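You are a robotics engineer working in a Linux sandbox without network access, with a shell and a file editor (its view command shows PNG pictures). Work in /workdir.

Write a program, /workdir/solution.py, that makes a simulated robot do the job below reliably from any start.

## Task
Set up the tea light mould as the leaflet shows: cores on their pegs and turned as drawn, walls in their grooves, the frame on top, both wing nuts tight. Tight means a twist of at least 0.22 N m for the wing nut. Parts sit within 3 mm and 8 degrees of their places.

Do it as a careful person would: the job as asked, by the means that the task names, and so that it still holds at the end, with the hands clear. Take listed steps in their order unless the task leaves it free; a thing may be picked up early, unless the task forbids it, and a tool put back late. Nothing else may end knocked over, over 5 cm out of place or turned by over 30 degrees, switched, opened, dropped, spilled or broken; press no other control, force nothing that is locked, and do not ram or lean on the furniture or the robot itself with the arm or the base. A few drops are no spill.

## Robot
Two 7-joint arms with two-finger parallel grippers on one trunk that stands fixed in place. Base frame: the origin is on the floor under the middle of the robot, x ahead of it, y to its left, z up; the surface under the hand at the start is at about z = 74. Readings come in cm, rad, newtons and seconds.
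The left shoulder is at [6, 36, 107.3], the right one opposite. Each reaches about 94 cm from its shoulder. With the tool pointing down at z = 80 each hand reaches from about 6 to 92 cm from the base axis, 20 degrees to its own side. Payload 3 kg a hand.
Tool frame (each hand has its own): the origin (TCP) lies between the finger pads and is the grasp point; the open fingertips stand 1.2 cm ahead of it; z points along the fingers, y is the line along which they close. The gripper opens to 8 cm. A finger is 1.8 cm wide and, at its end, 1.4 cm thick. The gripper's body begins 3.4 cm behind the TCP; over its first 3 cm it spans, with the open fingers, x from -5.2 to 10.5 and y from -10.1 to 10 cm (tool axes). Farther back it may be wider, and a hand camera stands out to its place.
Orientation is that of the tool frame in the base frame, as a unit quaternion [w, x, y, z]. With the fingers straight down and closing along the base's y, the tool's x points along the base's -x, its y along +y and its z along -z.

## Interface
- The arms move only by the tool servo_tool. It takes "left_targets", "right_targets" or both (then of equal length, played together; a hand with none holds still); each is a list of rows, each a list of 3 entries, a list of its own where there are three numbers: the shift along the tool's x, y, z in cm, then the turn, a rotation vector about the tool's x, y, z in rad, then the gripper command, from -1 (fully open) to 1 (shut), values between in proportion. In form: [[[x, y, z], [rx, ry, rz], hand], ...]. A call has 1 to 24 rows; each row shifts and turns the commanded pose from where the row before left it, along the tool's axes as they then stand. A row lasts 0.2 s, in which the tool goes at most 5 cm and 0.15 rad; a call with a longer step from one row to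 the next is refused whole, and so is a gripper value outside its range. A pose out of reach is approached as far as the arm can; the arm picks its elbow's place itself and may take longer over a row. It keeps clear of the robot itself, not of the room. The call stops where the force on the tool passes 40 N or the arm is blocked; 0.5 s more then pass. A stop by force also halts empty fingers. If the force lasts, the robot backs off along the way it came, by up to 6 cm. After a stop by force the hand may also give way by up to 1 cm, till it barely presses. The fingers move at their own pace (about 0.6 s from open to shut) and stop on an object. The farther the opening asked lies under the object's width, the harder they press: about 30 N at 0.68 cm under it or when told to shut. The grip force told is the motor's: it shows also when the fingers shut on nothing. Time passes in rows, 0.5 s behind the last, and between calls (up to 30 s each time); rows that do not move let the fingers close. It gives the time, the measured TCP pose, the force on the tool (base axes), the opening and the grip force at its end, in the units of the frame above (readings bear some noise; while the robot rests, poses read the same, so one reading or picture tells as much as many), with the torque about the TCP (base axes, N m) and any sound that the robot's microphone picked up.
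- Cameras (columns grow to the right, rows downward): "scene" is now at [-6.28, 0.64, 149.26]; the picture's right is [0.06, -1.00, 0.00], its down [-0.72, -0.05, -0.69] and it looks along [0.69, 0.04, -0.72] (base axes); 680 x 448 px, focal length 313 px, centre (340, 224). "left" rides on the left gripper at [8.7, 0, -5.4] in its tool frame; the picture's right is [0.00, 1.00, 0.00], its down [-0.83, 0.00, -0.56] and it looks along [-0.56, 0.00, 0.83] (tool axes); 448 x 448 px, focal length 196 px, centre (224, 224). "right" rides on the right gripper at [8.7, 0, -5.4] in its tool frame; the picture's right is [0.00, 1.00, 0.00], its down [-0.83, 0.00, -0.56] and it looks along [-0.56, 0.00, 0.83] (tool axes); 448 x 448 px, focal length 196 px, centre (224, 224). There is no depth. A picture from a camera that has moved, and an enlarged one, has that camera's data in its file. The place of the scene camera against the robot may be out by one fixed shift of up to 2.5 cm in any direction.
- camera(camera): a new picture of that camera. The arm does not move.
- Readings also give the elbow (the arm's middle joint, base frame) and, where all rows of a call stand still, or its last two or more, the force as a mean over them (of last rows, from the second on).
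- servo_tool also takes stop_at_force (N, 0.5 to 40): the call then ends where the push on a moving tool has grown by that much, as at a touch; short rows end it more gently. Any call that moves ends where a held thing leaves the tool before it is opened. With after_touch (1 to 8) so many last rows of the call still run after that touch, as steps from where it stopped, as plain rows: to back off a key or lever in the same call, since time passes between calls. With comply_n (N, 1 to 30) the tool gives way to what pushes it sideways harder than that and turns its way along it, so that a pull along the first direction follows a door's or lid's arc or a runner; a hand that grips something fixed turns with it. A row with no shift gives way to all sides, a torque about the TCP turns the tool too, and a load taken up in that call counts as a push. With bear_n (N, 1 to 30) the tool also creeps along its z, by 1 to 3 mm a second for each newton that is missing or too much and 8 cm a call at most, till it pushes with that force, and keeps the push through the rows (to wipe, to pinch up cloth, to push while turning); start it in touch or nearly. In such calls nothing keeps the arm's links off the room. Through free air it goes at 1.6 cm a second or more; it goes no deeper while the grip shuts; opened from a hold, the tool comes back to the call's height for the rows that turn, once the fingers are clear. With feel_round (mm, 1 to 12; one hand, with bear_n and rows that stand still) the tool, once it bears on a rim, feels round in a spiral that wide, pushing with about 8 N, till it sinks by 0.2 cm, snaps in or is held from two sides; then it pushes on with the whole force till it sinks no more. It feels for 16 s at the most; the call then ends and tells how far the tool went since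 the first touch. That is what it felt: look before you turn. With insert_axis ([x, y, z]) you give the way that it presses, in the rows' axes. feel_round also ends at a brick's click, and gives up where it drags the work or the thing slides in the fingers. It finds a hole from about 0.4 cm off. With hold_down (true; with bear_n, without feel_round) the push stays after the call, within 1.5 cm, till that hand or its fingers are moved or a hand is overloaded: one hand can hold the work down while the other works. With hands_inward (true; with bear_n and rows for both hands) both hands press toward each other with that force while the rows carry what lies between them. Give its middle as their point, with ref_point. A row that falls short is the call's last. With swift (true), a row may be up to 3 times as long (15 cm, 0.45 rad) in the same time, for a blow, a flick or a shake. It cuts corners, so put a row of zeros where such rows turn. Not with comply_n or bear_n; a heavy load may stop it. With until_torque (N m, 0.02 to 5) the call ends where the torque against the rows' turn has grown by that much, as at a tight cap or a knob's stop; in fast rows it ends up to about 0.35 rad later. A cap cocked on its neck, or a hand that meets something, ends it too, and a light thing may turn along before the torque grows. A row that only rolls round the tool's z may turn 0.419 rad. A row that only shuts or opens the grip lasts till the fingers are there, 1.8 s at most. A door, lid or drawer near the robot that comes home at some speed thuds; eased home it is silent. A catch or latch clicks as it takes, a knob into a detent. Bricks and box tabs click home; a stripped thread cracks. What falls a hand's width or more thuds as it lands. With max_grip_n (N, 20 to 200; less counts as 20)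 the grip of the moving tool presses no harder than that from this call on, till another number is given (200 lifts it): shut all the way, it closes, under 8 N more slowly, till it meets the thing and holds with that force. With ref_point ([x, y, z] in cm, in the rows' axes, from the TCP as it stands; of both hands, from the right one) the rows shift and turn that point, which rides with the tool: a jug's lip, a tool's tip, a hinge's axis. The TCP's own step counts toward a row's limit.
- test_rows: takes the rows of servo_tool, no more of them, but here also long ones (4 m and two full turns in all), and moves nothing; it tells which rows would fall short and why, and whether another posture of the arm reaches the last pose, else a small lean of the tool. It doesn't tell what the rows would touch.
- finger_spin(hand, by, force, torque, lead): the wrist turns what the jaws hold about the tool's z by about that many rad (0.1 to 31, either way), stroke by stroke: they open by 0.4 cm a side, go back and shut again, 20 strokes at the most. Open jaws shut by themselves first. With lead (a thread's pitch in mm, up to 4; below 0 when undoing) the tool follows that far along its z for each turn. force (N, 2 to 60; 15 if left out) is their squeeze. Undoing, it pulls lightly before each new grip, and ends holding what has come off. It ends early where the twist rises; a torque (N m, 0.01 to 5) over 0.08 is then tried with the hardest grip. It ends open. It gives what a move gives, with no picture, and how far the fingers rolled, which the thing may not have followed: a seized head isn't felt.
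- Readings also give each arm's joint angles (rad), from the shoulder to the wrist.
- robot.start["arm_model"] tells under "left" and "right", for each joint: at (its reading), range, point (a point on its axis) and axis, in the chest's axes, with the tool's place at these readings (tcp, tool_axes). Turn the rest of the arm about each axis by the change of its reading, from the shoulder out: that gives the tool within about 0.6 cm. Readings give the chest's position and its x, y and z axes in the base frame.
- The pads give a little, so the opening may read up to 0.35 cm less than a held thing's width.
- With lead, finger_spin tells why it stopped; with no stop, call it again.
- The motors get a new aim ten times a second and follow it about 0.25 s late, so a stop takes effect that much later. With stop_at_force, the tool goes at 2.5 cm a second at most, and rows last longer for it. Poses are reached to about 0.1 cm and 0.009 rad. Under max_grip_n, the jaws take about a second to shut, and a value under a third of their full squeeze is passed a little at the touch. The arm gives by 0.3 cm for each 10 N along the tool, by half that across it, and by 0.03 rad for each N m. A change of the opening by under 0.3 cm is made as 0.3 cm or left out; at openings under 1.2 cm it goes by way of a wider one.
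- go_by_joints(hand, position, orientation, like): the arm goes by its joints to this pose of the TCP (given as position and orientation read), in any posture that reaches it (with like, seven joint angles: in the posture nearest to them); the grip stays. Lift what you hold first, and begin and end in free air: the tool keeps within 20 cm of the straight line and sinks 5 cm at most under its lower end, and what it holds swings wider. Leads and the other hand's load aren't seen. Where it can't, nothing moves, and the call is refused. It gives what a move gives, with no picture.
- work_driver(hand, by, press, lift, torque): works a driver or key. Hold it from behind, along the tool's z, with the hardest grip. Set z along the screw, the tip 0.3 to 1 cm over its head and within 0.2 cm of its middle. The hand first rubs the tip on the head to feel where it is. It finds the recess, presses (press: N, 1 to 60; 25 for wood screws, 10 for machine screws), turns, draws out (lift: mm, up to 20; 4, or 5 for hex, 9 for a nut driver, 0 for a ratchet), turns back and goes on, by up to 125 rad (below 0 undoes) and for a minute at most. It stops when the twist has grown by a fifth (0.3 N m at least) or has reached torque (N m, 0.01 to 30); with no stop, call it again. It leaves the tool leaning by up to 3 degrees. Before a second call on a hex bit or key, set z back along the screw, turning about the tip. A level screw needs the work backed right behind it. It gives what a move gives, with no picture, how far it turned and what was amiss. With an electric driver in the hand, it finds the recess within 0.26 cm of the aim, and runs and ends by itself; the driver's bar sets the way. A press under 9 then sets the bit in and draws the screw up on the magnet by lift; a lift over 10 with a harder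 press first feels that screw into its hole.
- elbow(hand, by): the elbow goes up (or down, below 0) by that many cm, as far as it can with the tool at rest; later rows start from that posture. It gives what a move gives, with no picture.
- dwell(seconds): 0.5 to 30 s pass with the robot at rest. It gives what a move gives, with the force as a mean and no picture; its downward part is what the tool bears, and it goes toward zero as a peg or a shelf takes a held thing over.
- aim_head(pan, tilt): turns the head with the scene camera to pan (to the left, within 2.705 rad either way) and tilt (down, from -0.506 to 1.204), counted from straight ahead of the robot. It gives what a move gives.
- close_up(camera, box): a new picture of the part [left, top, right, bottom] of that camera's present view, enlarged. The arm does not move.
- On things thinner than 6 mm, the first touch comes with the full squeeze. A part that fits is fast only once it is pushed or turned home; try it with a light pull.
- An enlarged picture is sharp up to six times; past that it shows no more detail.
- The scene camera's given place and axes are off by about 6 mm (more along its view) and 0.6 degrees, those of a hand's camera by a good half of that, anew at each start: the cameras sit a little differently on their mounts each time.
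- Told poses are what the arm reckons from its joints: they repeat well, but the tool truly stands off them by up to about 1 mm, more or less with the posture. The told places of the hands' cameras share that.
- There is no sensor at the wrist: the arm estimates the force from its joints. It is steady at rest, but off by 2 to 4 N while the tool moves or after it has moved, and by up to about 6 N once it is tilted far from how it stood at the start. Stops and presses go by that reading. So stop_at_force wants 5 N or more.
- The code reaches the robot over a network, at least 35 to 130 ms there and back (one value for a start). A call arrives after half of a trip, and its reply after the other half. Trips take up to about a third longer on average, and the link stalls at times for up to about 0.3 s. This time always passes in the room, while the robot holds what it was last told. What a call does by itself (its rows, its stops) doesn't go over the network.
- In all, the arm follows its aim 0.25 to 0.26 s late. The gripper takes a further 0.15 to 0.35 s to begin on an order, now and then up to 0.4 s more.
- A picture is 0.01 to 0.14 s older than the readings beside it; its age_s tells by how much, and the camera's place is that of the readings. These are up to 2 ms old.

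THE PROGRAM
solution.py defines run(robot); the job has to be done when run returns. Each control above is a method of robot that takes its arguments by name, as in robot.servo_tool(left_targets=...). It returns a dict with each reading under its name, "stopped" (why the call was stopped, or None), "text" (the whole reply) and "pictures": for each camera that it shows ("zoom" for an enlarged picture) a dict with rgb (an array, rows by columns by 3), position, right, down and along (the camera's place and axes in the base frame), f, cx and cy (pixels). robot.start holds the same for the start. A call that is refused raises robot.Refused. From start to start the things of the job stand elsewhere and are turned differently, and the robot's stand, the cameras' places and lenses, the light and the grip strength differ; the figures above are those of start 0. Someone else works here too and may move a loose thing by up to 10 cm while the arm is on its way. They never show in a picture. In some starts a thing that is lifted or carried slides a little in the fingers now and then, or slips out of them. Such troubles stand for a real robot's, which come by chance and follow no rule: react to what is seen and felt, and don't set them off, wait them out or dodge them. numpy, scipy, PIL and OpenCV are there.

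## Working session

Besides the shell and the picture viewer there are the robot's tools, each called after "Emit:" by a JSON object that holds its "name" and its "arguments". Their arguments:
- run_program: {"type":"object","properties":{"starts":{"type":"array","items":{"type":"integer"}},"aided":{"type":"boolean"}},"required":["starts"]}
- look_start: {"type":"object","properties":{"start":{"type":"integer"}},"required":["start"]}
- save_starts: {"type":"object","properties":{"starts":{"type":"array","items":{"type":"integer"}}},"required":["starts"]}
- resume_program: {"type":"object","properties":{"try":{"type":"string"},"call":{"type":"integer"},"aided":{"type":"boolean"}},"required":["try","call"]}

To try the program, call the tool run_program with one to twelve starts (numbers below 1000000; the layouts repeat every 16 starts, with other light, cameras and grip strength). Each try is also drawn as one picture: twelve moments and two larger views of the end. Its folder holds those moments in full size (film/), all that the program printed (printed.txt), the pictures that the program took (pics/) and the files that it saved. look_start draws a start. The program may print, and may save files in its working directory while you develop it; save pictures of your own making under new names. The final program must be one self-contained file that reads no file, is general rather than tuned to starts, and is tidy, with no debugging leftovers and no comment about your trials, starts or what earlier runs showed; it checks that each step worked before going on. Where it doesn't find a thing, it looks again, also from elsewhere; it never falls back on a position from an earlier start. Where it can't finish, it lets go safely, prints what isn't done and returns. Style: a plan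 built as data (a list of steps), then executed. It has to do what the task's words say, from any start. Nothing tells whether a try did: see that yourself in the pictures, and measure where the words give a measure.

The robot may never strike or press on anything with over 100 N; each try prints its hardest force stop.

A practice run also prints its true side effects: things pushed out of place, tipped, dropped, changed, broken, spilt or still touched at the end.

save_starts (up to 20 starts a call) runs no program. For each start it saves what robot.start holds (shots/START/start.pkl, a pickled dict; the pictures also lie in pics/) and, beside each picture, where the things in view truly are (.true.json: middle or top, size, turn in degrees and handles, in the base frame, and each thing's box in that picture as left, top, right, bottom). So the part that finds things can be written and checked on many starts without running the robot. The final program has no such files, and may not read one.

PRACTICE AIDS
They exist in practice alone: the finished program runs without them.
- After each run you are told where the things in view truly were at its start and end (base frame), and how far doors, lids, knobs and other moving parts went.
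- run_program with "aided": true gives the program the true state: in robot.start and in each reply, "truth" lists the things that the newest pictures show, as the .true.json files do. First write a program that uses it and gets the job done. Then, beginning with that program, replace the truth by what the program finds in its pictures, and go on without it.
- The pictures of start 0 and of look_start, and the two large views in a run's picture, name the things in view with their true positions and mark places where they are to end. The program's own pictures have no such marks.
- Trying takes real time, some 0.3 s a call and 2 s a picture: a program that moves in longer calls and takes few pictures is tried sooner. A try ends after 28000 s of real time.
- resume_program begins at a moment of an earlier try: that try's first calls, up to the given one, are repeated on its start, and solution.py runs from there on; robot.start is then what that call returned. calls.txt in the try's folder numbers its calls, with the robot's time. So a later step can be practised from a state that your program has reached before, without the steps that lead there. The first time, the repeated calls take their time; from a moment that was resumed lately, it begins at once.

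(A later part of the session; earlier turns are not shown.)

View /workdir/pics/m0.png

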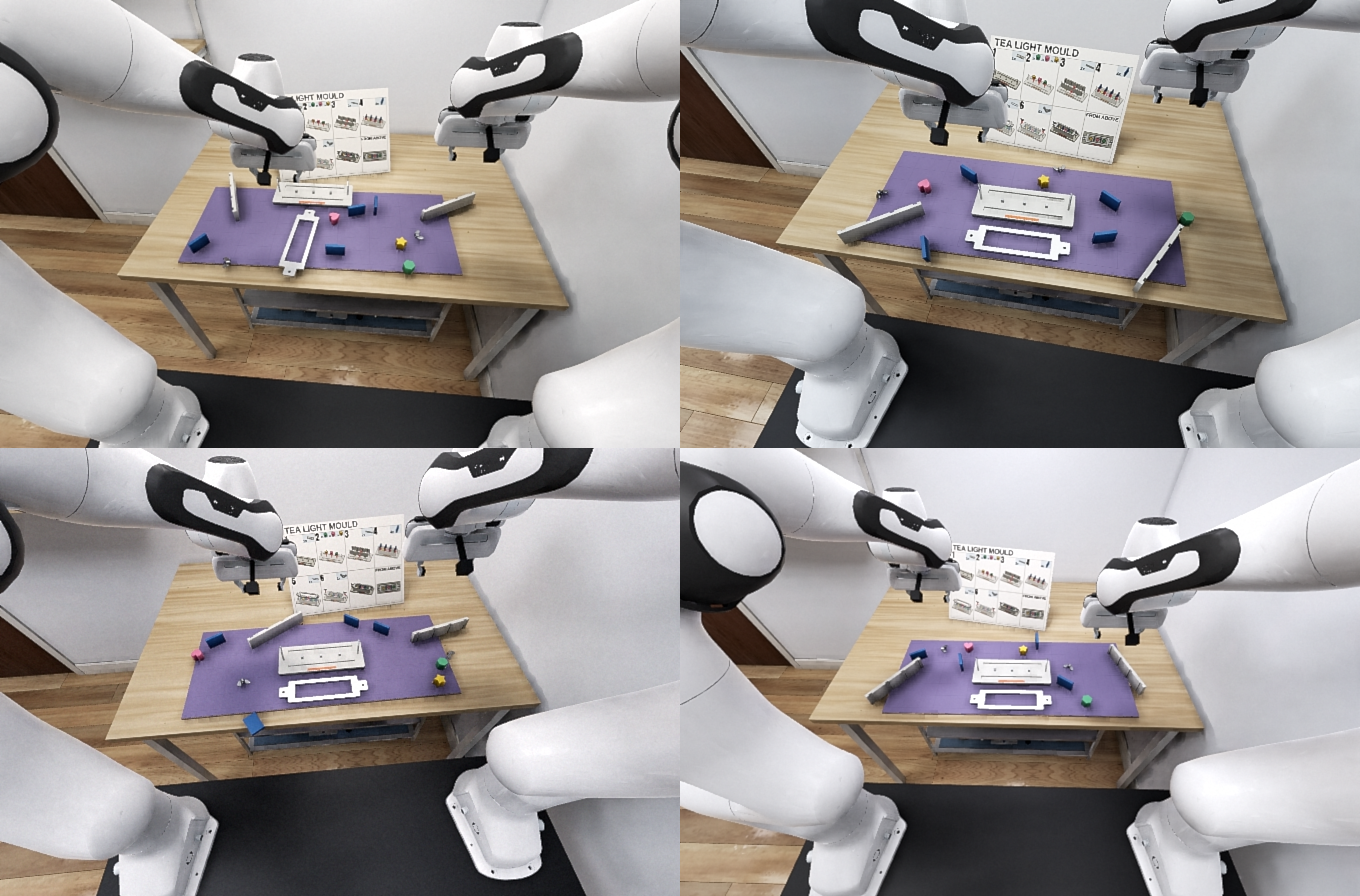

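View /workdir/pics/m1.png

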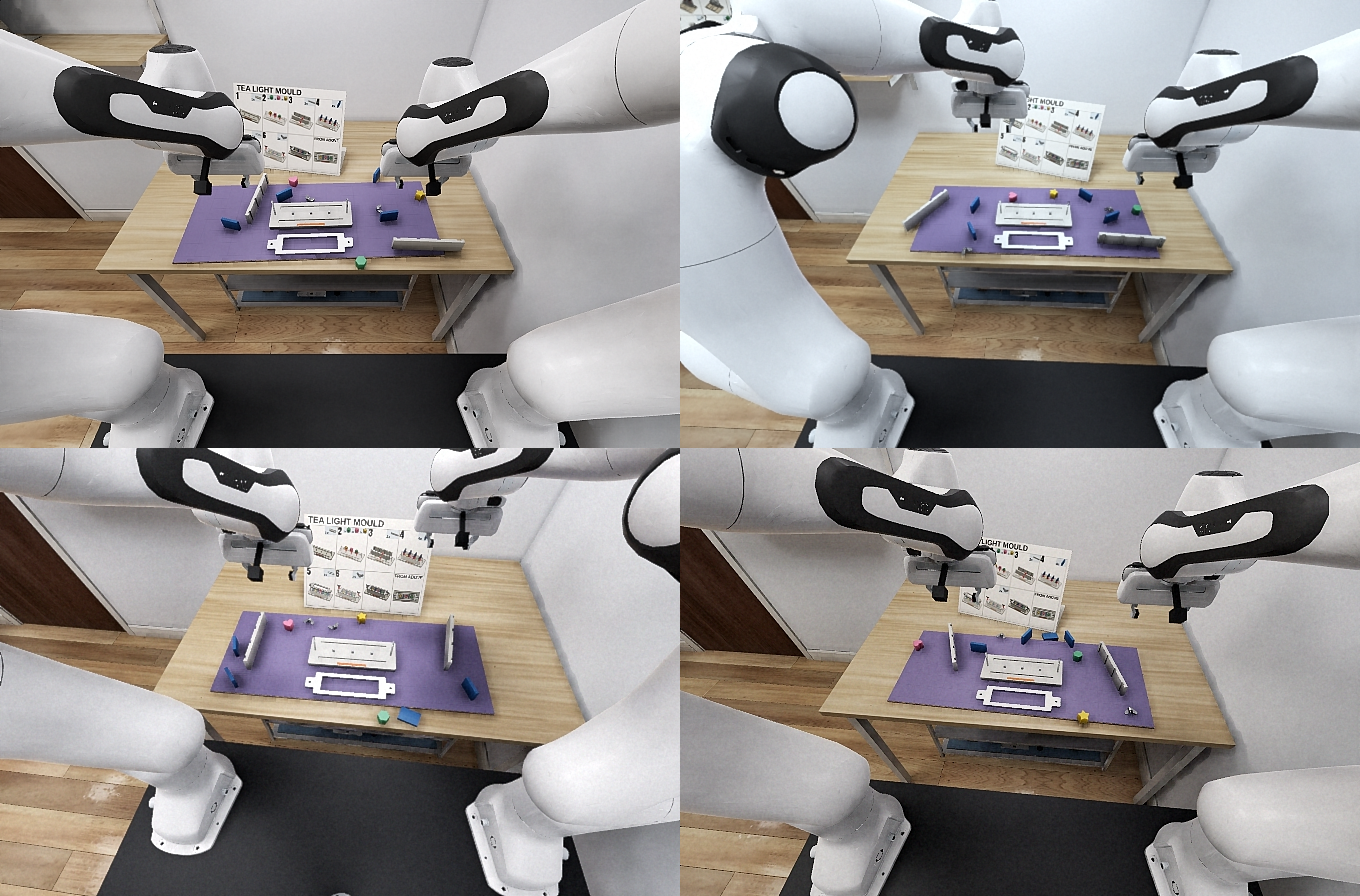

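View /workdir/pics/m2.png

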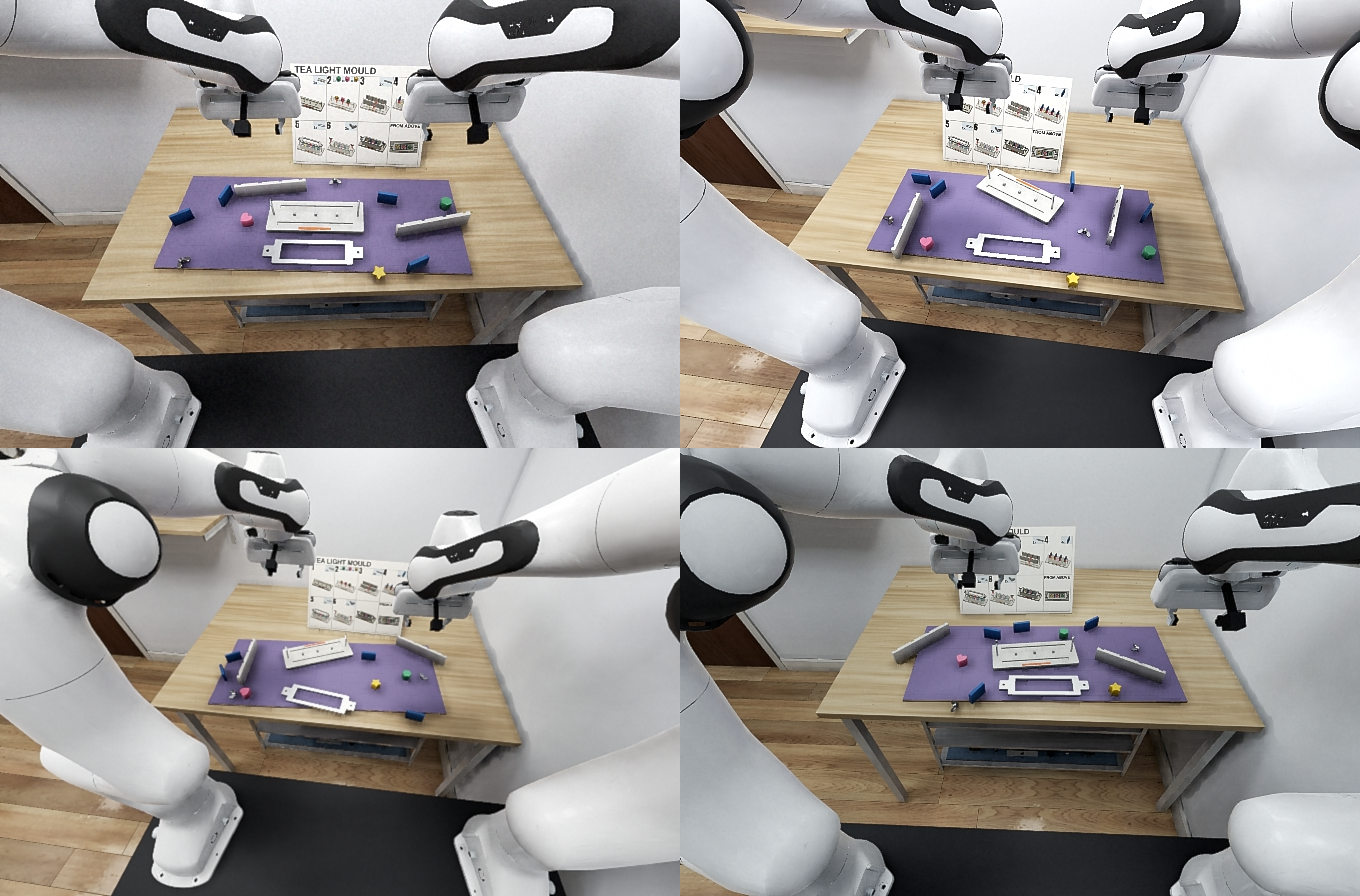

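View /workdir/pics/m3.png

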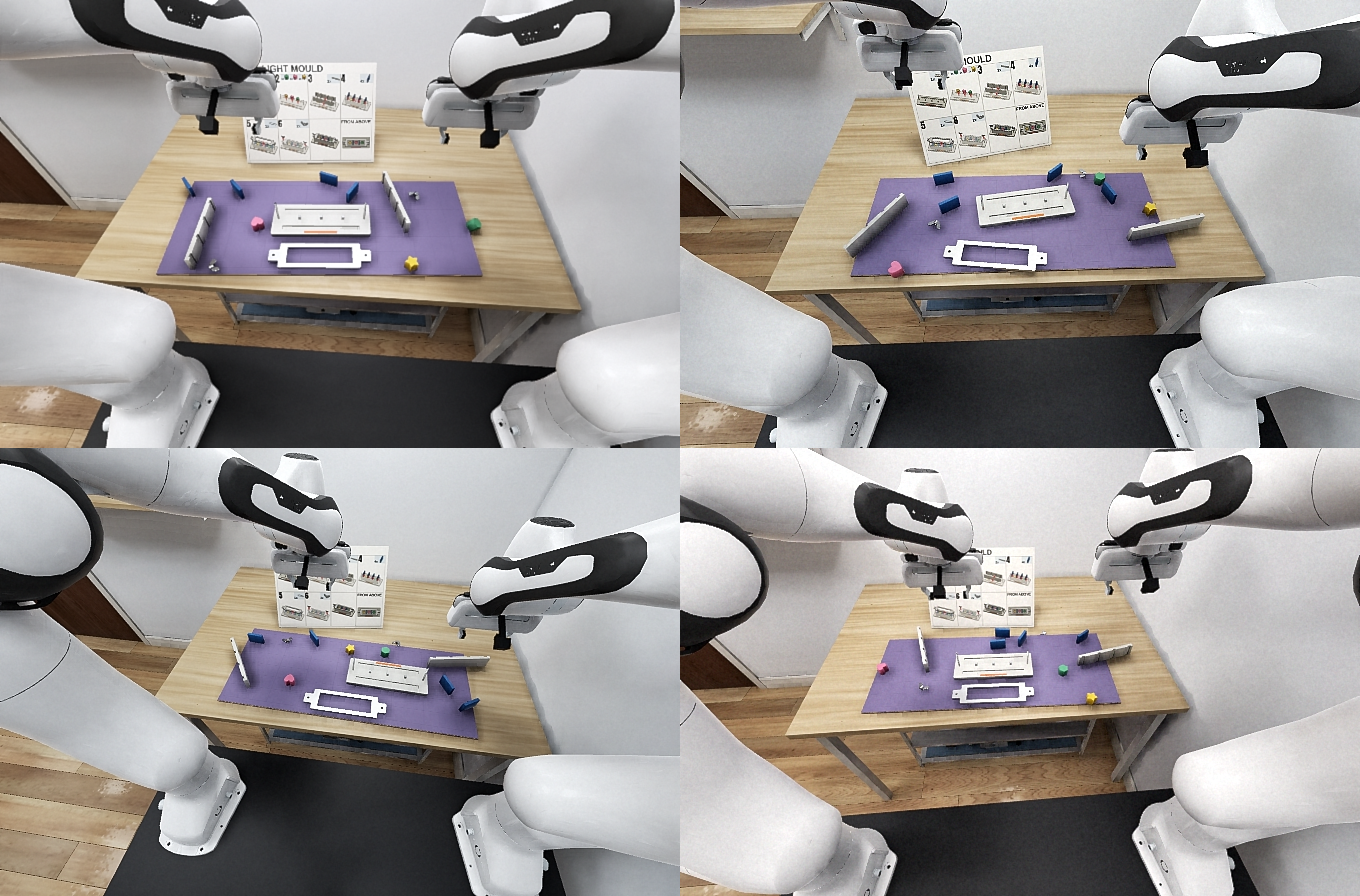

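```bash
cd /workdir; cat > lib0.py <<'E'
import numpy as np, time, json, pickle
from scipy.spatial.transform import Rotation as Rot
from PIL import Image
def q2R(q): return Rot.from_quat([q[1],q[2],q[3],q[0]]).as_matrix()
def Rz(a): return Rot.from_rotvec([0,0,a]).as_matrix()
DOWN=np.array([[-1.,0,0],[0,1,0],[0,0,-1]])
class Bot:
    def __init__(s,robot):
        s.r=robot; s.last=robot.start; s.grip={'left':-1,'right':-1}
    def pose(s,h): return np.array(s.last[h+'_position']),q2R(s.last[h+'_orientation'])
    def rows(s,h,p,R,step=4.5,turn=0.14):
        p0,R0=s.pose(h); rv=Rot.from_matrix(R0.T@R).as_rotvec()
        n=int(max(1,np.ceil(np.linalg.norm(p-p0)/step),np.ceil(np.linalg.norm(rv)/turn)))
        out=[]
        for i in range(n):
            Ri=R0@Rot.from_rotvec(rv*i/n).as_matrix()
            out.append([list(map(float,Ri.T@(p-p0)/n)),list(map(float,rv/n)),s.grip[h]])
        return out
    def go(s,h,p,R,**k):
        rows=s.rows(h,np.array(p,float),R,k.pop('step',4.5))
        for i in range(0,len(rows),24):
            t=time.time()
            s.last=s.r.servo_tool(**{h+'_targets':rows[i:i+24]},**k)
            if s.last['stopped']: print('stopped',s.last['stopped']); break
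        return s.last
def save(name,pic):
    Image.fromarray(np.asarray(pic['rgb'])).save(name+'.png')
    json.dump({k:(np.asarray(v).tolist()) for k,v in pic.items() if k!='rgb'},open(name+'.json','w'))
def proj(pic,P):
    d=np.asarray(P,float)-pic['position']
    z=d@pic['along']
    return np.stack([pic['cx']+pic['f']*(d@pic['right'])/z,pic['cy']+pic['f']*(d@pic['down'])/z],-1)
E
cat lib0.py > solution.py; cat >> solution.py <<'E'
def run(robot):
    b=Bot(robot)
    print(robot.start.get('truth'))
    t=time.time()
    r=b.go('left',[45,45,108],DOWN); print(time.time()-t, r['text'], r.keys(), list(r['pictures'].keys()))
    t=time.time()
    b.go('right',[45,-40,108],DOWN); print(time.time()-t)
    r=robot.camera(camera='scene'); print(r['text']); print(r['truth'])
    pic=r['pictures']['scene']
    for th in r['truth']:
        if th['name']=='mould leaflet':
            x0,y0,x1,y1=th['box']
            z=robot.close_up(camera='scene',box=[x0,y0,x1,y1]); print(z['text'])
            print({k:(v if k!='rgb' else v.shape) for k,v in z['pictures']['zoom'].items()})
            xm=(x0+x1)//2; ym=(y0+y1)//2
            for bx in [[x0,y0,xm,ym],[xm,y0,x1,ym],[x0,ym,xm,y1],[xm,ym,x1,y1]]:
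                robot.close_up(camera='scene',box=bx)
        if th['name']=='mould base':
            robot.close_up(camera='scene',box=th['box'])
E
```

```text
(no output)
```

Emit:
{"name": "run_program", "arguments": {"starts": [1], "aided": true}}

```text
start 1: the program crashed; ended at 4 s after 3 calls; force stops 0; side effects: none; picture: runs/003_start1/film.png
truly, at the start (base frame, cm): mould base middle [51.2, 9.9, 78.8], turned -90.0 degrees; star core middle [60.6, 5.6, 76.1], turned -142.0 degrees; heart core middle [53.3, 38.5, 76.1], turned 87.0 degrees; hexagon core middle [54.2, -33.3, 75.3], turned -141.0 degrees; grooved wall middle [38.7, 44.6, 77.0], turned -53.0 degrees; grooved wall middle [39.9, -24.5, 77.0], turned 149.0 degrees; cross wall middle [59.3, 27.3, 76.8], turned 150.0 degrees; cross wall middle [33.1, 31.4, 76.6], turned -69.0 degrees; cross wall middle [56.0, -12.8, 76.8], turned -36.0 degrees; cross wall middle [43.8, -11.6, 76.8], turned -162.0 degrees; clamp frame middle [39.4, 9.8, 75.3], turned -90.0 degrees; wing nut middle [49.1, 50.0, 75.5], turned -30.0 degrees; wing nut middle [67.4, 1.8, 75.5], turned 110.0 degrees; work board middle [51.2, 9.9, 74.4], turned -90.0 degrees; mould leaflet middle [84.7, 6.1, 87.3], turned -96.0 degrees
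truly, at the end (base frame, cm): mould base middle [51.2, 9.9, 78.8], turned -90.0 degrees; star core middle [60.6, 5.6, 76.1], turned -142.0 degrees; heart core middle [53.3, 38.5, 76.1], turned 87.0 degrees; hexagon core middle [54.2, -33.3, 75.3], turned -141.0 degrees; grooved wall middle [38.7, 44.6, 77.0], turned -53.0 degrees; grooved wall middle [39.9, -24.5, 77.0], turned 149.0 degrees; cross wall middle [59.3, 27.3, 76.8], turned 150.0 degrees; cross wall middle [33.1, 31.4, 76.6], turned -69.0 degrees; cross wall middle [56.0, -12.8, 76.8], turned -36.0 degrees; cross wall middle [43.8, -11.6, 76.8], turned -162.0 degrees; clamp frame middle [39.4, 9.8, 75.3], turned -90.0 degrees; wing nut middle [49.1, 50.0, 75.5], turned -30.0 degrees; wing nut middle [67.4, 1.8, 75.5], turned 110.0 degrees
inger_gap', 'left_grasp_force', 'left_joint angles', 'left_elbow', 'right_position', 'right_orientation', 'right_force', 'right_ft_torque', 'right_finger_gap', 'right_grasp_force', 'right_joint angles', 'right_elbow', "left joints allow a turn about the tool's z of", 'chest position', 'chest axes', 'head pan, tilt', 'truth', 'pictures']) []
1.0337040424346924
taken
[{'name': 'mould base', 'centre': [51.2, 9.9, 78.8], 'size': [27.0, 10.8, 8.0], 'yaw': -90.0, 'tilt': 0, 'foot_top_z': [74.8, 82.8]}, {'name': 'star core', 'centre': [60.6, 5.6, 76.1], 'size': [3.3, 3.2, 2.7], 'yaw': -142.0, 'tilt': 0, 'foot_top_z': [74.8, 77.5]}, {'name': 'heart core', 'centre': [53.3, 38.5, 76.1], 'size': [3.3, 3.2, 2.7], 'yaw': 87.0, 'tilt': 0, 'foot_top_z': [74.8, 77.5]}, {'name': 'hexagon core', 'centre': [54.2, -33.3, 75.3], 'size': [3.3, 2.9, 2.7], 'yaw': -141.0, 'tilt': 0, 'foot_top_z': [74.0, 76.7]}, {'name': 'grooved wall', 'centre': [38.7, 44.6, 77.0], 'size': [21.0, 1.2, 4.5], 'yaw':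 -53.0, 'tilt': 0, 'foot_top_z': [74.8, 79.3]}, {'name': 'grooved wall', 'centre': [39.9, -24.5, 77.0], 'size': [21.0, 1.2, 4.5], 'yaw': 149.0, 'tilt': 0, 'foot_top_z': [74.8, 79.3]}, {'name': 'cross wall', 'centre': [59.3, 27.3, 76.8], 'size': [1.0, 5.7, 4.0], 'yaw': 150.0, 'tilt': 0, 'foot_top_z': [74.8, 78.8]}, {'name': 'cross wall', 'centre': [33.1, 31.4, 76.6], 'size': [1.0, 5.7, 4.0], 'yaw': -69.0, 'tilt': 14, 'foot_top_z': [74.0, 79.2]}, {'name': 'cross wall', 'centre': [56.0, -12.8, 76.8], 'size': [1.0, 5.7, 4.0], 'yaw': -36.0, 'tilt': 0, 'foot_top_z': [74.8, 78.8]}, {'name': 'cross wall', 'centre': [43.8, -11.6, 76.8], 'size': [1.0, 5.7, 4.0], 'yaw': -162.0, 'tilt': 0, 'foot_top_z': [74.8, 78.8]}, {'name': 'clamp frame', 'centre': [39.4, 9.8, 75.3], 'size': [26.4, 7.4, 1.0], 'yaw': -90.0, 'tilt': 0, 'foot_top_z': [74.8, 75.8]}, {'name': 'wing nut', 'centre': [49.1, 50.0, 75.5], 'size': [3.8, 1.5, 2.1], 'yaw': -30.0, 'tilt': 90, 'foot_top_z': [74.8, 76.3]}, {'name': 'wing nut', 'centre': [67.4, 1.8, 75.5], 'size': [3.8, 1.5, 2.1], 'yaw': 110.0, 'tilt': 90, 'foot_top_z': [74.8, 76.3]}]
Traceback (most recent call last):
  File "solution.py", line 51, in run
    robot.close_up(camera='scene',box=th['box'])
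                                      ~~^^^^^^^
KeyError: 'box'
```

```bash
cd /workdir; ls -R runs/003_start1; cat runs/003_start1/calls.txt; cut -c1-1500 runs/003_start1/printed.txt | sed -n 2,30p
```

```text
runs/003_start1:
calls.txt
film
film.png
pics
printed.txt
solution.py

runs/003_start1/film:
00_0s.png
01_0s.png
02_0s.png
03_4s.png
04_4s.png
05_4s.png
06_4s.png
07_4s.png
08_4s.png
09_4s.png
10_4s.png
11_4s.png

runs/003_start1/pics:
000_left.json
000_left.png
000_right.json
000_right.png
000_scene.json
000_scene.png
003_scene.json
003_scene.png
1 2.0 s servo_tool
2 4.0 s servo_tool
3 4.2 s camera
1.0276274681091309 time: 2.0
left_position: [44.98, 45.0, 108.0]
left_orientation: [0.0, -0.001, 1.0, -0.001]
left_force: [0.1, 1.2, -0.8]
left_ft_torque: [-0.07, -0.08, -0.04]
left_finger_gap: 8.0
left_grasp_force: 0.0
left_joint angles: [-0.047, -0.466, -0.168, 2.513, -0.082, 1.089, -0.157]
left_elbow: [-1.0, 36.99, 139.21]
right_position: [65.4, -22.59, 102.71]
right_orientation: [0.0, -0.001, 1.0, 0.0]
right_force: [0.0, -0.3, -0.6]
right_ft_torque: [-0.06, -0.06, 0.12]
right_finger_gap: 8.0
right_grasp_force: 0.1
right_joint angles: [0.145, 0.222, 0.082, 1.895, -0.021, 1.025, 0.234]
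right_elbow: [20.71, -33.18, 136.3]
left joints allow a turn about the tool's z of: [4.363, -3.142]
chest position: [0.0, 0.02, 107.29]
chest axes: [[1.0, 0.0001, 0.0], [-0.0001, 1.0, 0.0], [0.0, 0.0, 1.0]]
head pan, tilt: [0.175, 0.944] dict_keys(['stopped', 'text', 'time', 'left_position', 'left_orientation', 'left_force', 'left_ft_torque', 'left_finger_gap', 'left_grasp_force', 'left_joint angles', 'left_elbow', 'right_position', 'right_orientation', 'right_force', 'right_ft_torque', 'right_finger_gap', 'right_grasp_force', 'right_joint angles', 'right_elbow', "left joints allow a turn about the tool's z of", 'chest position', 'chest axes', 'head pan, tilt', 'truth', 'pictures']) []
1.0337040424346924
taken
[{'name': 'mould base', 'centre': [51.2, 9.9, 78.8], 'size': [27.0, 10.8, 8.0], 'yaw': -90.0, 'tilt': 0, 'foot_top_z': [74.8, 82.8]}, {'name': 'star core', 'centre': [60.6, 5.6, 76.1], 'size': [3.3, 3.2, 2.7], 'yaw': -142.0, 'tilt': 0, 'foot_top_z': [74.8, 77.5]}, {'name': 'heart core', 'centre': [53.3, 38.5, 76.1], 'size': [3.3, 3.2, 2.7], 'yaw': 87.0, 'tilt': 0, 'foot_top_z': [74.8, 77.5]}, {'name': 'hexagon core', 'centre': [54.2, -33.3, 75.3], 'size': [3.3, 2.9, 2.7], 'yaw': -141.0, 'tilt': 0, 'foot_top_z': [74.0, 76.7]}, {'name': 'grooved wall', 'centre': [38.7, 44.6, 77.0], 'size': [21.0, 1.2, 4.5], 'yaw': -53.0, 'tilt': 0, 'foot_top_z': [74.8, 79.3]}, {'name': 'grooved wall', 'centre': [39.9, -24.5, 77.0], 'size': [21.0, 1.2, 4.5], 'yaw': 149.0, 'tilt': 0, 'foot_top_z': [74.8, 79.3]}, {'name': 'cross wall', 'centre': [59.3, 27.3, 76.8], 'size': [1.0, 5.7, 4.0], 'yaw': 150.0, 'tilt': 0, 'foot_top_z': [74.8, 78.8]}, {'name': 'cross wall', 'centre': [33.1, 31.4, 76.6], 'size': [1.0, 5.7, 4.0], 'yaw': -69.0, 'tilt': 14, 'foot_top_z': [74.0, 79.2]}, {'name': 'cross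 wall', 'centre': [56.0, -12.8, 76.8], 'size': [1.0, 5.7, 4.0], 'yaw': -36.0, 'tilt': 0, 'foot_top_z': [74.8, 78.8]}, {'name': 'cross wall', 'centre': [43.8, -11.6, 76.8], 'size': [1.0, 5.7, 4.0], 'yaw': -162.0, 'tilt': 0, 'foot_top_z': [74.8, 78.8]}, {'name': 'clamp frame', 'centre': [39.4, 9.8, 75.3], 'size': [26.4, 7.4, 1.0], 'yaw': -90.0, 'tilt': 0, 'foot_top_z': [74.8, 75.8]}, {'name': 'wing nut', 'centre': [
Traceback (most recent call last):
```

```bash
cd /workdir; cat >> lib0.py <<'E'
CAM_P=np.array([8.7,0,-5.4]); CAM_A=np.array([-0.56,0,0.83]); CAM_A/=np.linalg.norm(CAM_A)
def Ry(a): return Rot.from_rotvec([0,a,0]).as_matrix()
def look_pose(target,dist,yaw=0.,pitch=0.):
    """pitch 0: tool down. pitch=0.593: camera straight down"""
    R=Rz(yaw)@Ry(pitch)@DOWN
    return np.asarray(target,float)-R@CAM_A*dist-R@CAM_P,R
def zoom_at(robot,cam,pic,P,half):
    u,v=proj(pic,P); W=pic['rgb'].shape[1]; H=pic['rgb'].shape[0]
    u=min(max(u,half),W-half); v=min(max(v,half),H-half)
    return robot.close_up(camera=cam,box=[int(u-half),int(v-half),int(u+half),int(v+half)])
E
cat lib0.py > solution.py; cat >> solution.py <<'E'
def run(robot):
    b=Bot(robot)
    b.go('left',[45,45,108],DOWN)
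    b.go('right',[45,-40,108],DOWN)
    r=robot.camera(camera='scene')
    x0,y0,x1,y1=305,35,462,166
    z=robot.close_up(camera='scene',box=[x0,y0,x1,y1]); print(z['text'])
    print({k:(v if k!='rgb' else v.shape) for k,v in z['pictures']['zoom'].items()})
    xm=(x0+x1)//2; ym=(y0+y1)//2
    for bx in [[x0,y0,xm,ym],[xm,y0,x1,ym],[x0,ym,xm,y1],[xm,ym,x1,y1]]:
        robot.close_up(camera='scene',box=bx)
    # leaflet with the hand camera
    p,R=look_pose([84.7,6.1,87.3],30,0,-0.5); print(p)
    b.go('left',p,R)
    pic=robot.camera(camera='left')['pictures']['left']
    for dy in (15,5,-5,-15):
        for dz in (3,-7):
            zoom_at(robot,'left',pic,[84.7+dz*0.35,6.1+dy,87.3+dz],45)
    p,R=look_pose([51.2,9.9,76],20,0,0.0); print(p)
    b.go('left',p,R)
    pic=robot.camera(camera='left')['pictures']['left']
    for dy in (9,0,-9):
        zoom_at(robot,'left',pic,[51.2,9.9+dy,77],60)
    for dy in (9,-9):
        zoom_at(robot,'left',pic,[39.4,9.9+dy,75.5],70)
    zoom_at(robot,'left',pic,[60.6,5.6,76],38)
    zoom_at(robot,'left',pic,[67.4,1.8,75.5],38)
E
```

```text
(no output)
```

Emit:
{"name": "run_program", "arguments": {"starts": [1]}}

```text
start 1: the program ran to its end; ended at 14 s after 27 calls; force stops 0; side effects: none; picture: runs/004_start1/film.png
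truly, at the start (base frame, cm): mould base middle [51.2, 9.9, 78.8], turned -90.0 degrees; star core middle [60.6, 5.6, 76.1], turned -142.0 degrees; heart core middle [53.3, 38.5, 76.1], turned 87.0 degrees; hexagon core middle [54.2, -33.3, 75.3], turned -141.0 degrees; grooved wall middle [38.7, 44.6, 77.0], turned -53.0 degrees; grooved wall middle [39.9, -24.5, 77.0], turned 149.0 degrees; cross wall middle [59.3, 27.3, 76.8], turned 150.0 degrees; cross wall middle [33.1, 31.4, 76.6], turned -69.0 degrees; cross wall middle [56.0, -12.8, 76.8], turned -36.0 degrees; cross wall middle [43.8, -11.6, 76.8], turned -162.0 degrees; clamp frame middle [39.4, 9.8, 75.3], turned -90.0 degrees; wing nut middle [49.1, 50.0, 75.5], turned -30.0 degrees; wing nut middle [67.4, 1.8, 75.5], turned 110.0 degrees; work board middle [51.2, 9.9, 74.4], turned -90.0 degrees; mould leaflet middle [84.7, 6.1, 87.3], turned -96.0 degrees
truly, at the end (base frame, cm): mould base middle [51.2, 9.9, 78.8], turned -90.0 degrees; star core middle [60.6, 5.6, 76.1], turned -142.0 degrees; heart core middle [53.3, 38.5, 76.1], turned 87.0 degrees; hexagon core middle [54.2, -33.3, 75.3], turned -141.0 degrees; grooved wall middle [38.7, 44.6, 77.0], turned -53.0 degrees; grooved wall middle [39.9, -24.5, 77.0], turned 149.0 degrees; cross wall middle [59.3, 27.3, 76.8], turned 150.0 degrees; cross wall middle [33.1, 31.4, 76.6], turned -69.0 degrees; cross wall middle [56.0, -12.8, 76.8], turned -36.0 degrees; cross wall middle [43.8, -11.6, 76.8], turned -162.0 degrees; clamp frame middle [39.4, 9.8, 75.3], turned -90.0 degrees; wing nut middle [49.1, 50.0, 75.5], turned -30.0 degrees; wing nut middle [67.4, 1.8, 75.5], turned 110.0 degrees; work board middle [51.2, 9.9, 74.4], turned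 -90.0 degrees; mould leaflet middle [84.7, 6.1, 87.3], turned -96.0 degrees
3.42 times; it has an f, cx and cy of its own
{'position': array([ -7.42,   1.58, 147.97]), 'right': array([ 0.173 , -0.9849,  0.    ]), 'down': array([-0.7982, -0.1402, -0.5859]), 'along': array([ 0.577 ,  0.1014, -0.8104]), 'f': 1153.8, 'cx': 191.2, 'cy': 646.4, 'age_s': 0.048, 'rgb': (448, 680, 3)}
[ 68.2760722    6.1        100.51229854]
[48.7139738   9.9        87.17928883]
```

```bash
cd /workdir; ls runs/004_start1/pics/*.png; cat > mont.py <<'E'
import sys
from PIL import Image, ImageDraw
def mont(files,out,cols=3,scale=1.0,rot=False):
    ims=[Image.open(f).convert('RGB') for f in files]
    if rot: ims=[i.rotate(180) for i in ims]
    ims=[i.resize((int(i.width*scale),int(i.height*scale)),Image.LANCZOS) for i in ims]
    w=max(i.width for i in ims);h=max(i.height for i in ims)
    W=Image.new('RGB',(w*cols,h*((len(ims)+cols-1)//cols)))
    for k,i in enumerate(ims):
        ImageDraw.Draw(i).text((3,3),files[k].split('/')[-1][:-4],fill=(255,0,0))
        W.paste(i,((k%cols)*w,(k//cols)*h))
    W.save(out)
if __name__=='__main__':
    mont(sys.argv[4:],sys.argv[1],int(sys.argv[2]),abs(float(sys.argv[3])),float(sys.argv[3])<0)
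E
P=runs/004_start1/pics; python3 mont.py pics/a.png 2 1 $P/00[5678]_zoom.png;  python3 mont.py pics/b.png 4 -1 $P/01[13579]_zoom.png $P/01[2468]_zoom.png; cat runs/004_start1/calls.txt
```

```text
runs/004_start1/pics/000_left.png
runs/004_start1/pics/000_right.png
runs/004_start1/pics/000_scene.png
runs/004_start1/pics/003_scene.png
runs/004_start1/pics/004_zoom.png
runs/004_start1/pics/005_zoom.png
runs/004_start1/pics/006_zoom.png
runs/004_start1/pics/007_zoom.png
runs/004_start1/pics/008_zoom.png
runs/004_start1/pics/010_left.png
runs/004_start1/pics/011_zoom.png
runs/004_start1/pics/012_zoom.png
runs/004_start1/pics/013_zoom.png
runs/004_start1/pics/015_zoom.png
runs/004_start1/pics/016_zoom.png
runs/004_start1/pics/017_zoom.png
runs/004_start1/pics/018_zoom.png
runs/004_start1/pics/019_zoom.png
runs/004_start1/pics/021_left.png
runs/004_start1/pics/022_zoom.png
runs/004_start1/pics/023_zoom.png
runs/004_start1/pics/024_zoom.png
runs/004_start1/pics/025_zoom.png
runs/004_start1/pics/026_zoom.png
runs/004_start1/pics/027_zoom.png
runs/004_start1/pics/028_zoom.png
1 1.8 s servo_tool
2 3.8 s servo_tool
3 4.0 s camera
4 4.1 s close_up
5 4.3 s close_up
6 4.5 s close_up
7 4.6 s close_up
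8 4.8 s close_up
9 8.4 s servo_tool
10 8.5 s camera
11 8.7 s close_up
12 8.8 s close_up
13 9.0 s close_up
14 9.2 s close_up
15 9.3 s close_up
16 9.5 s close_up
17 9.7 s close_up
18 9.8 s close_up
19 12.4 s servo_tool
20 12.6 s camera
21 12.7 s close_up
22 12.9 s close_up
23 13.0 s close_up
24 13.2 s close_up
25 13.3 s close_up
26 13.5 s close_up
27 13.6 s close_up
```

View /workdir/pics/a.png

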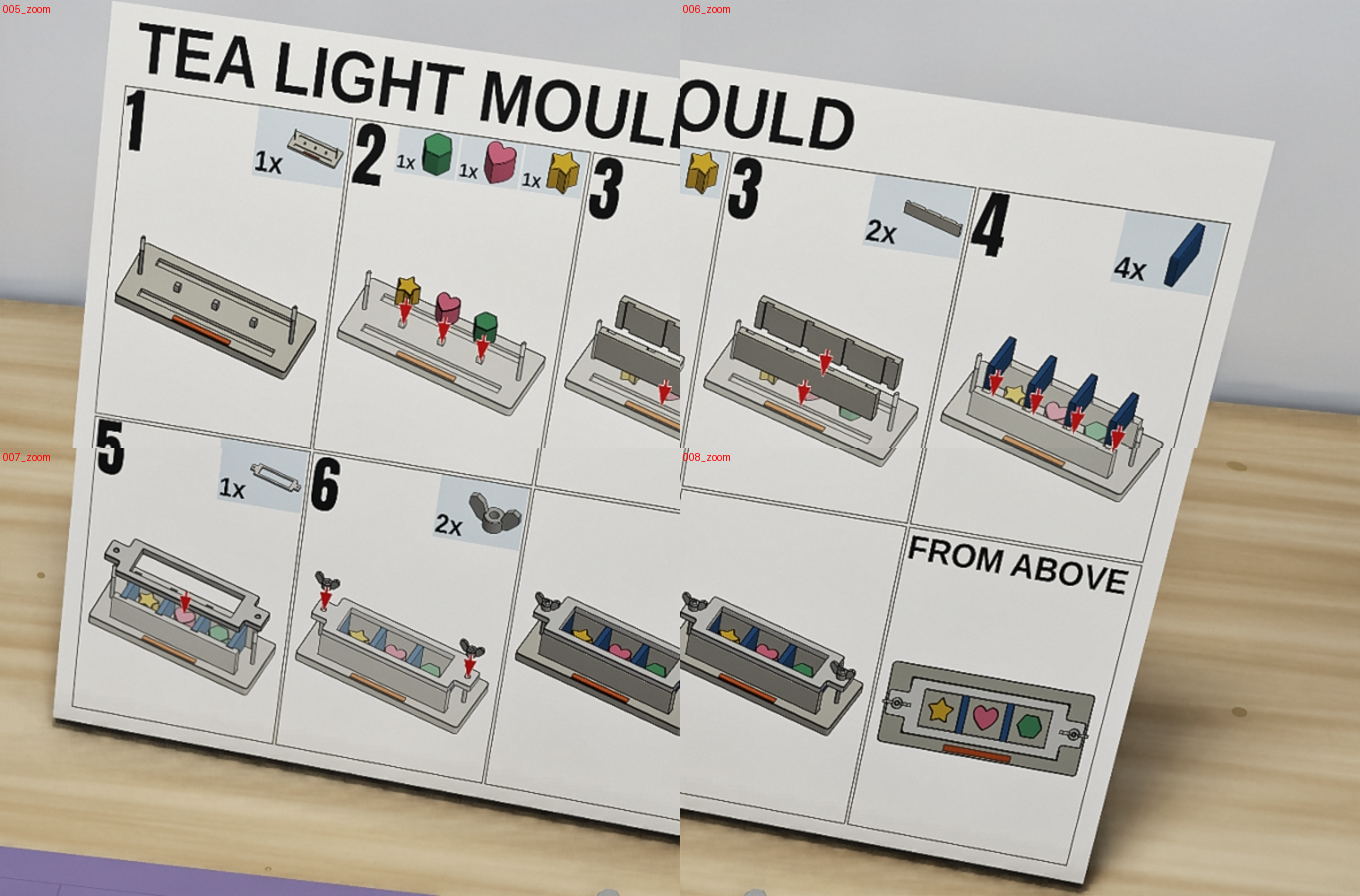

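View /workdir/pics/b.png

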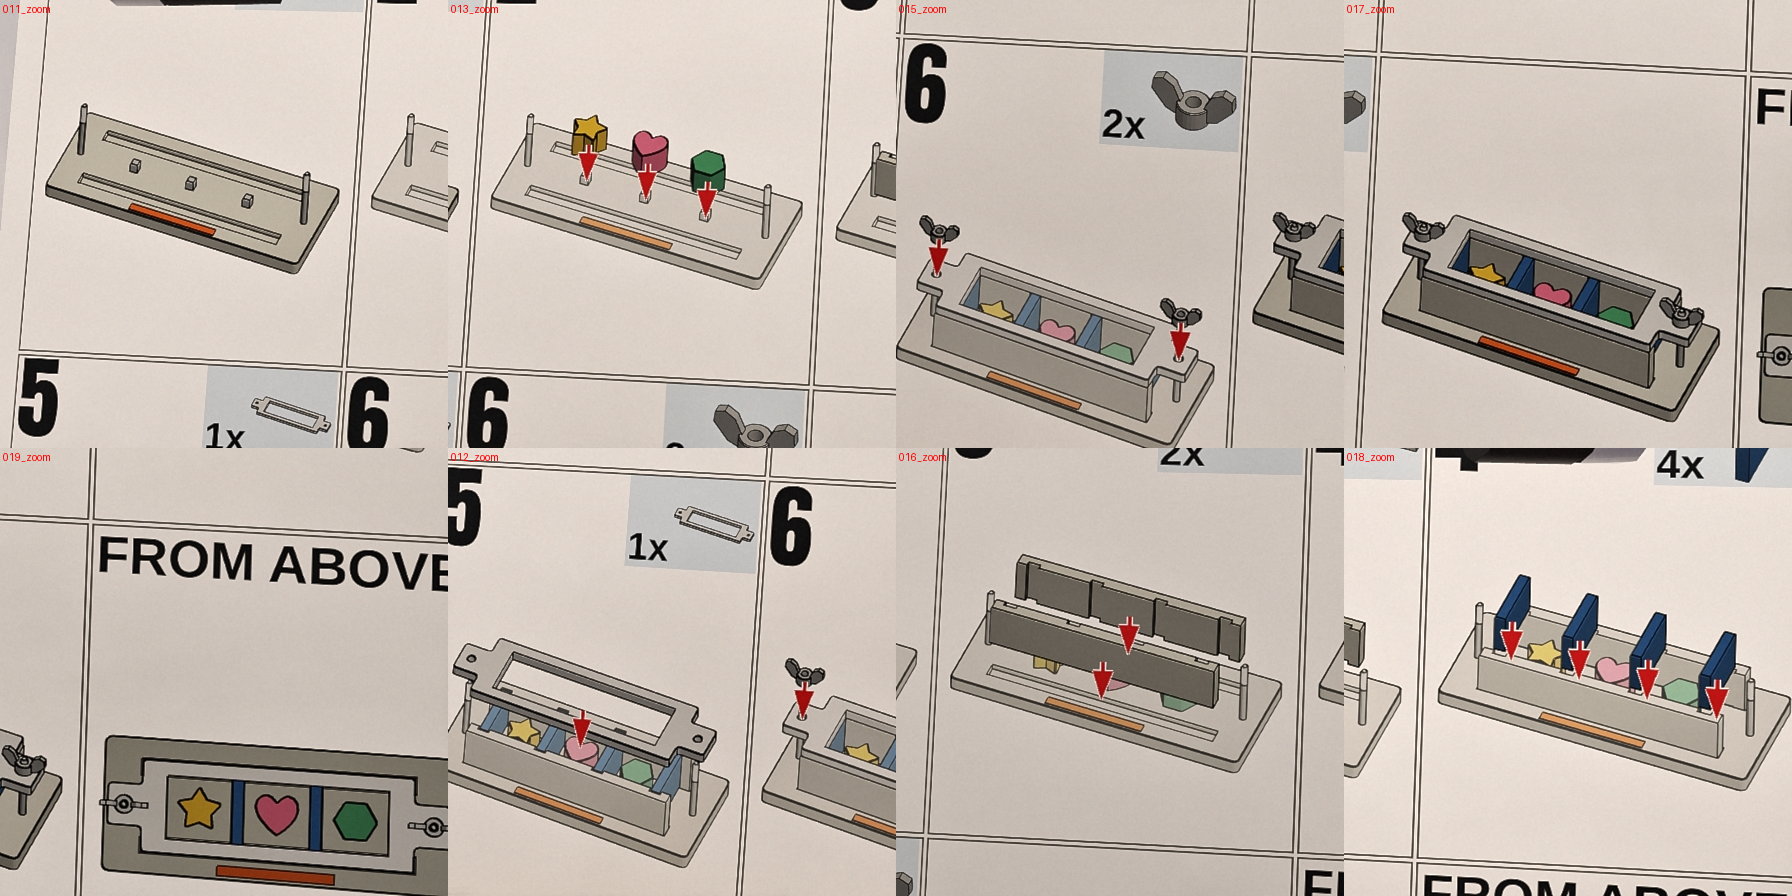

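```bash
cd /workdir; P=runs/004_start1/pics; python3 mont.py pics/a.png 4 -1 $P/021_left.png $P/02[2-8]_zoom.png
```

```text
(no output)
```

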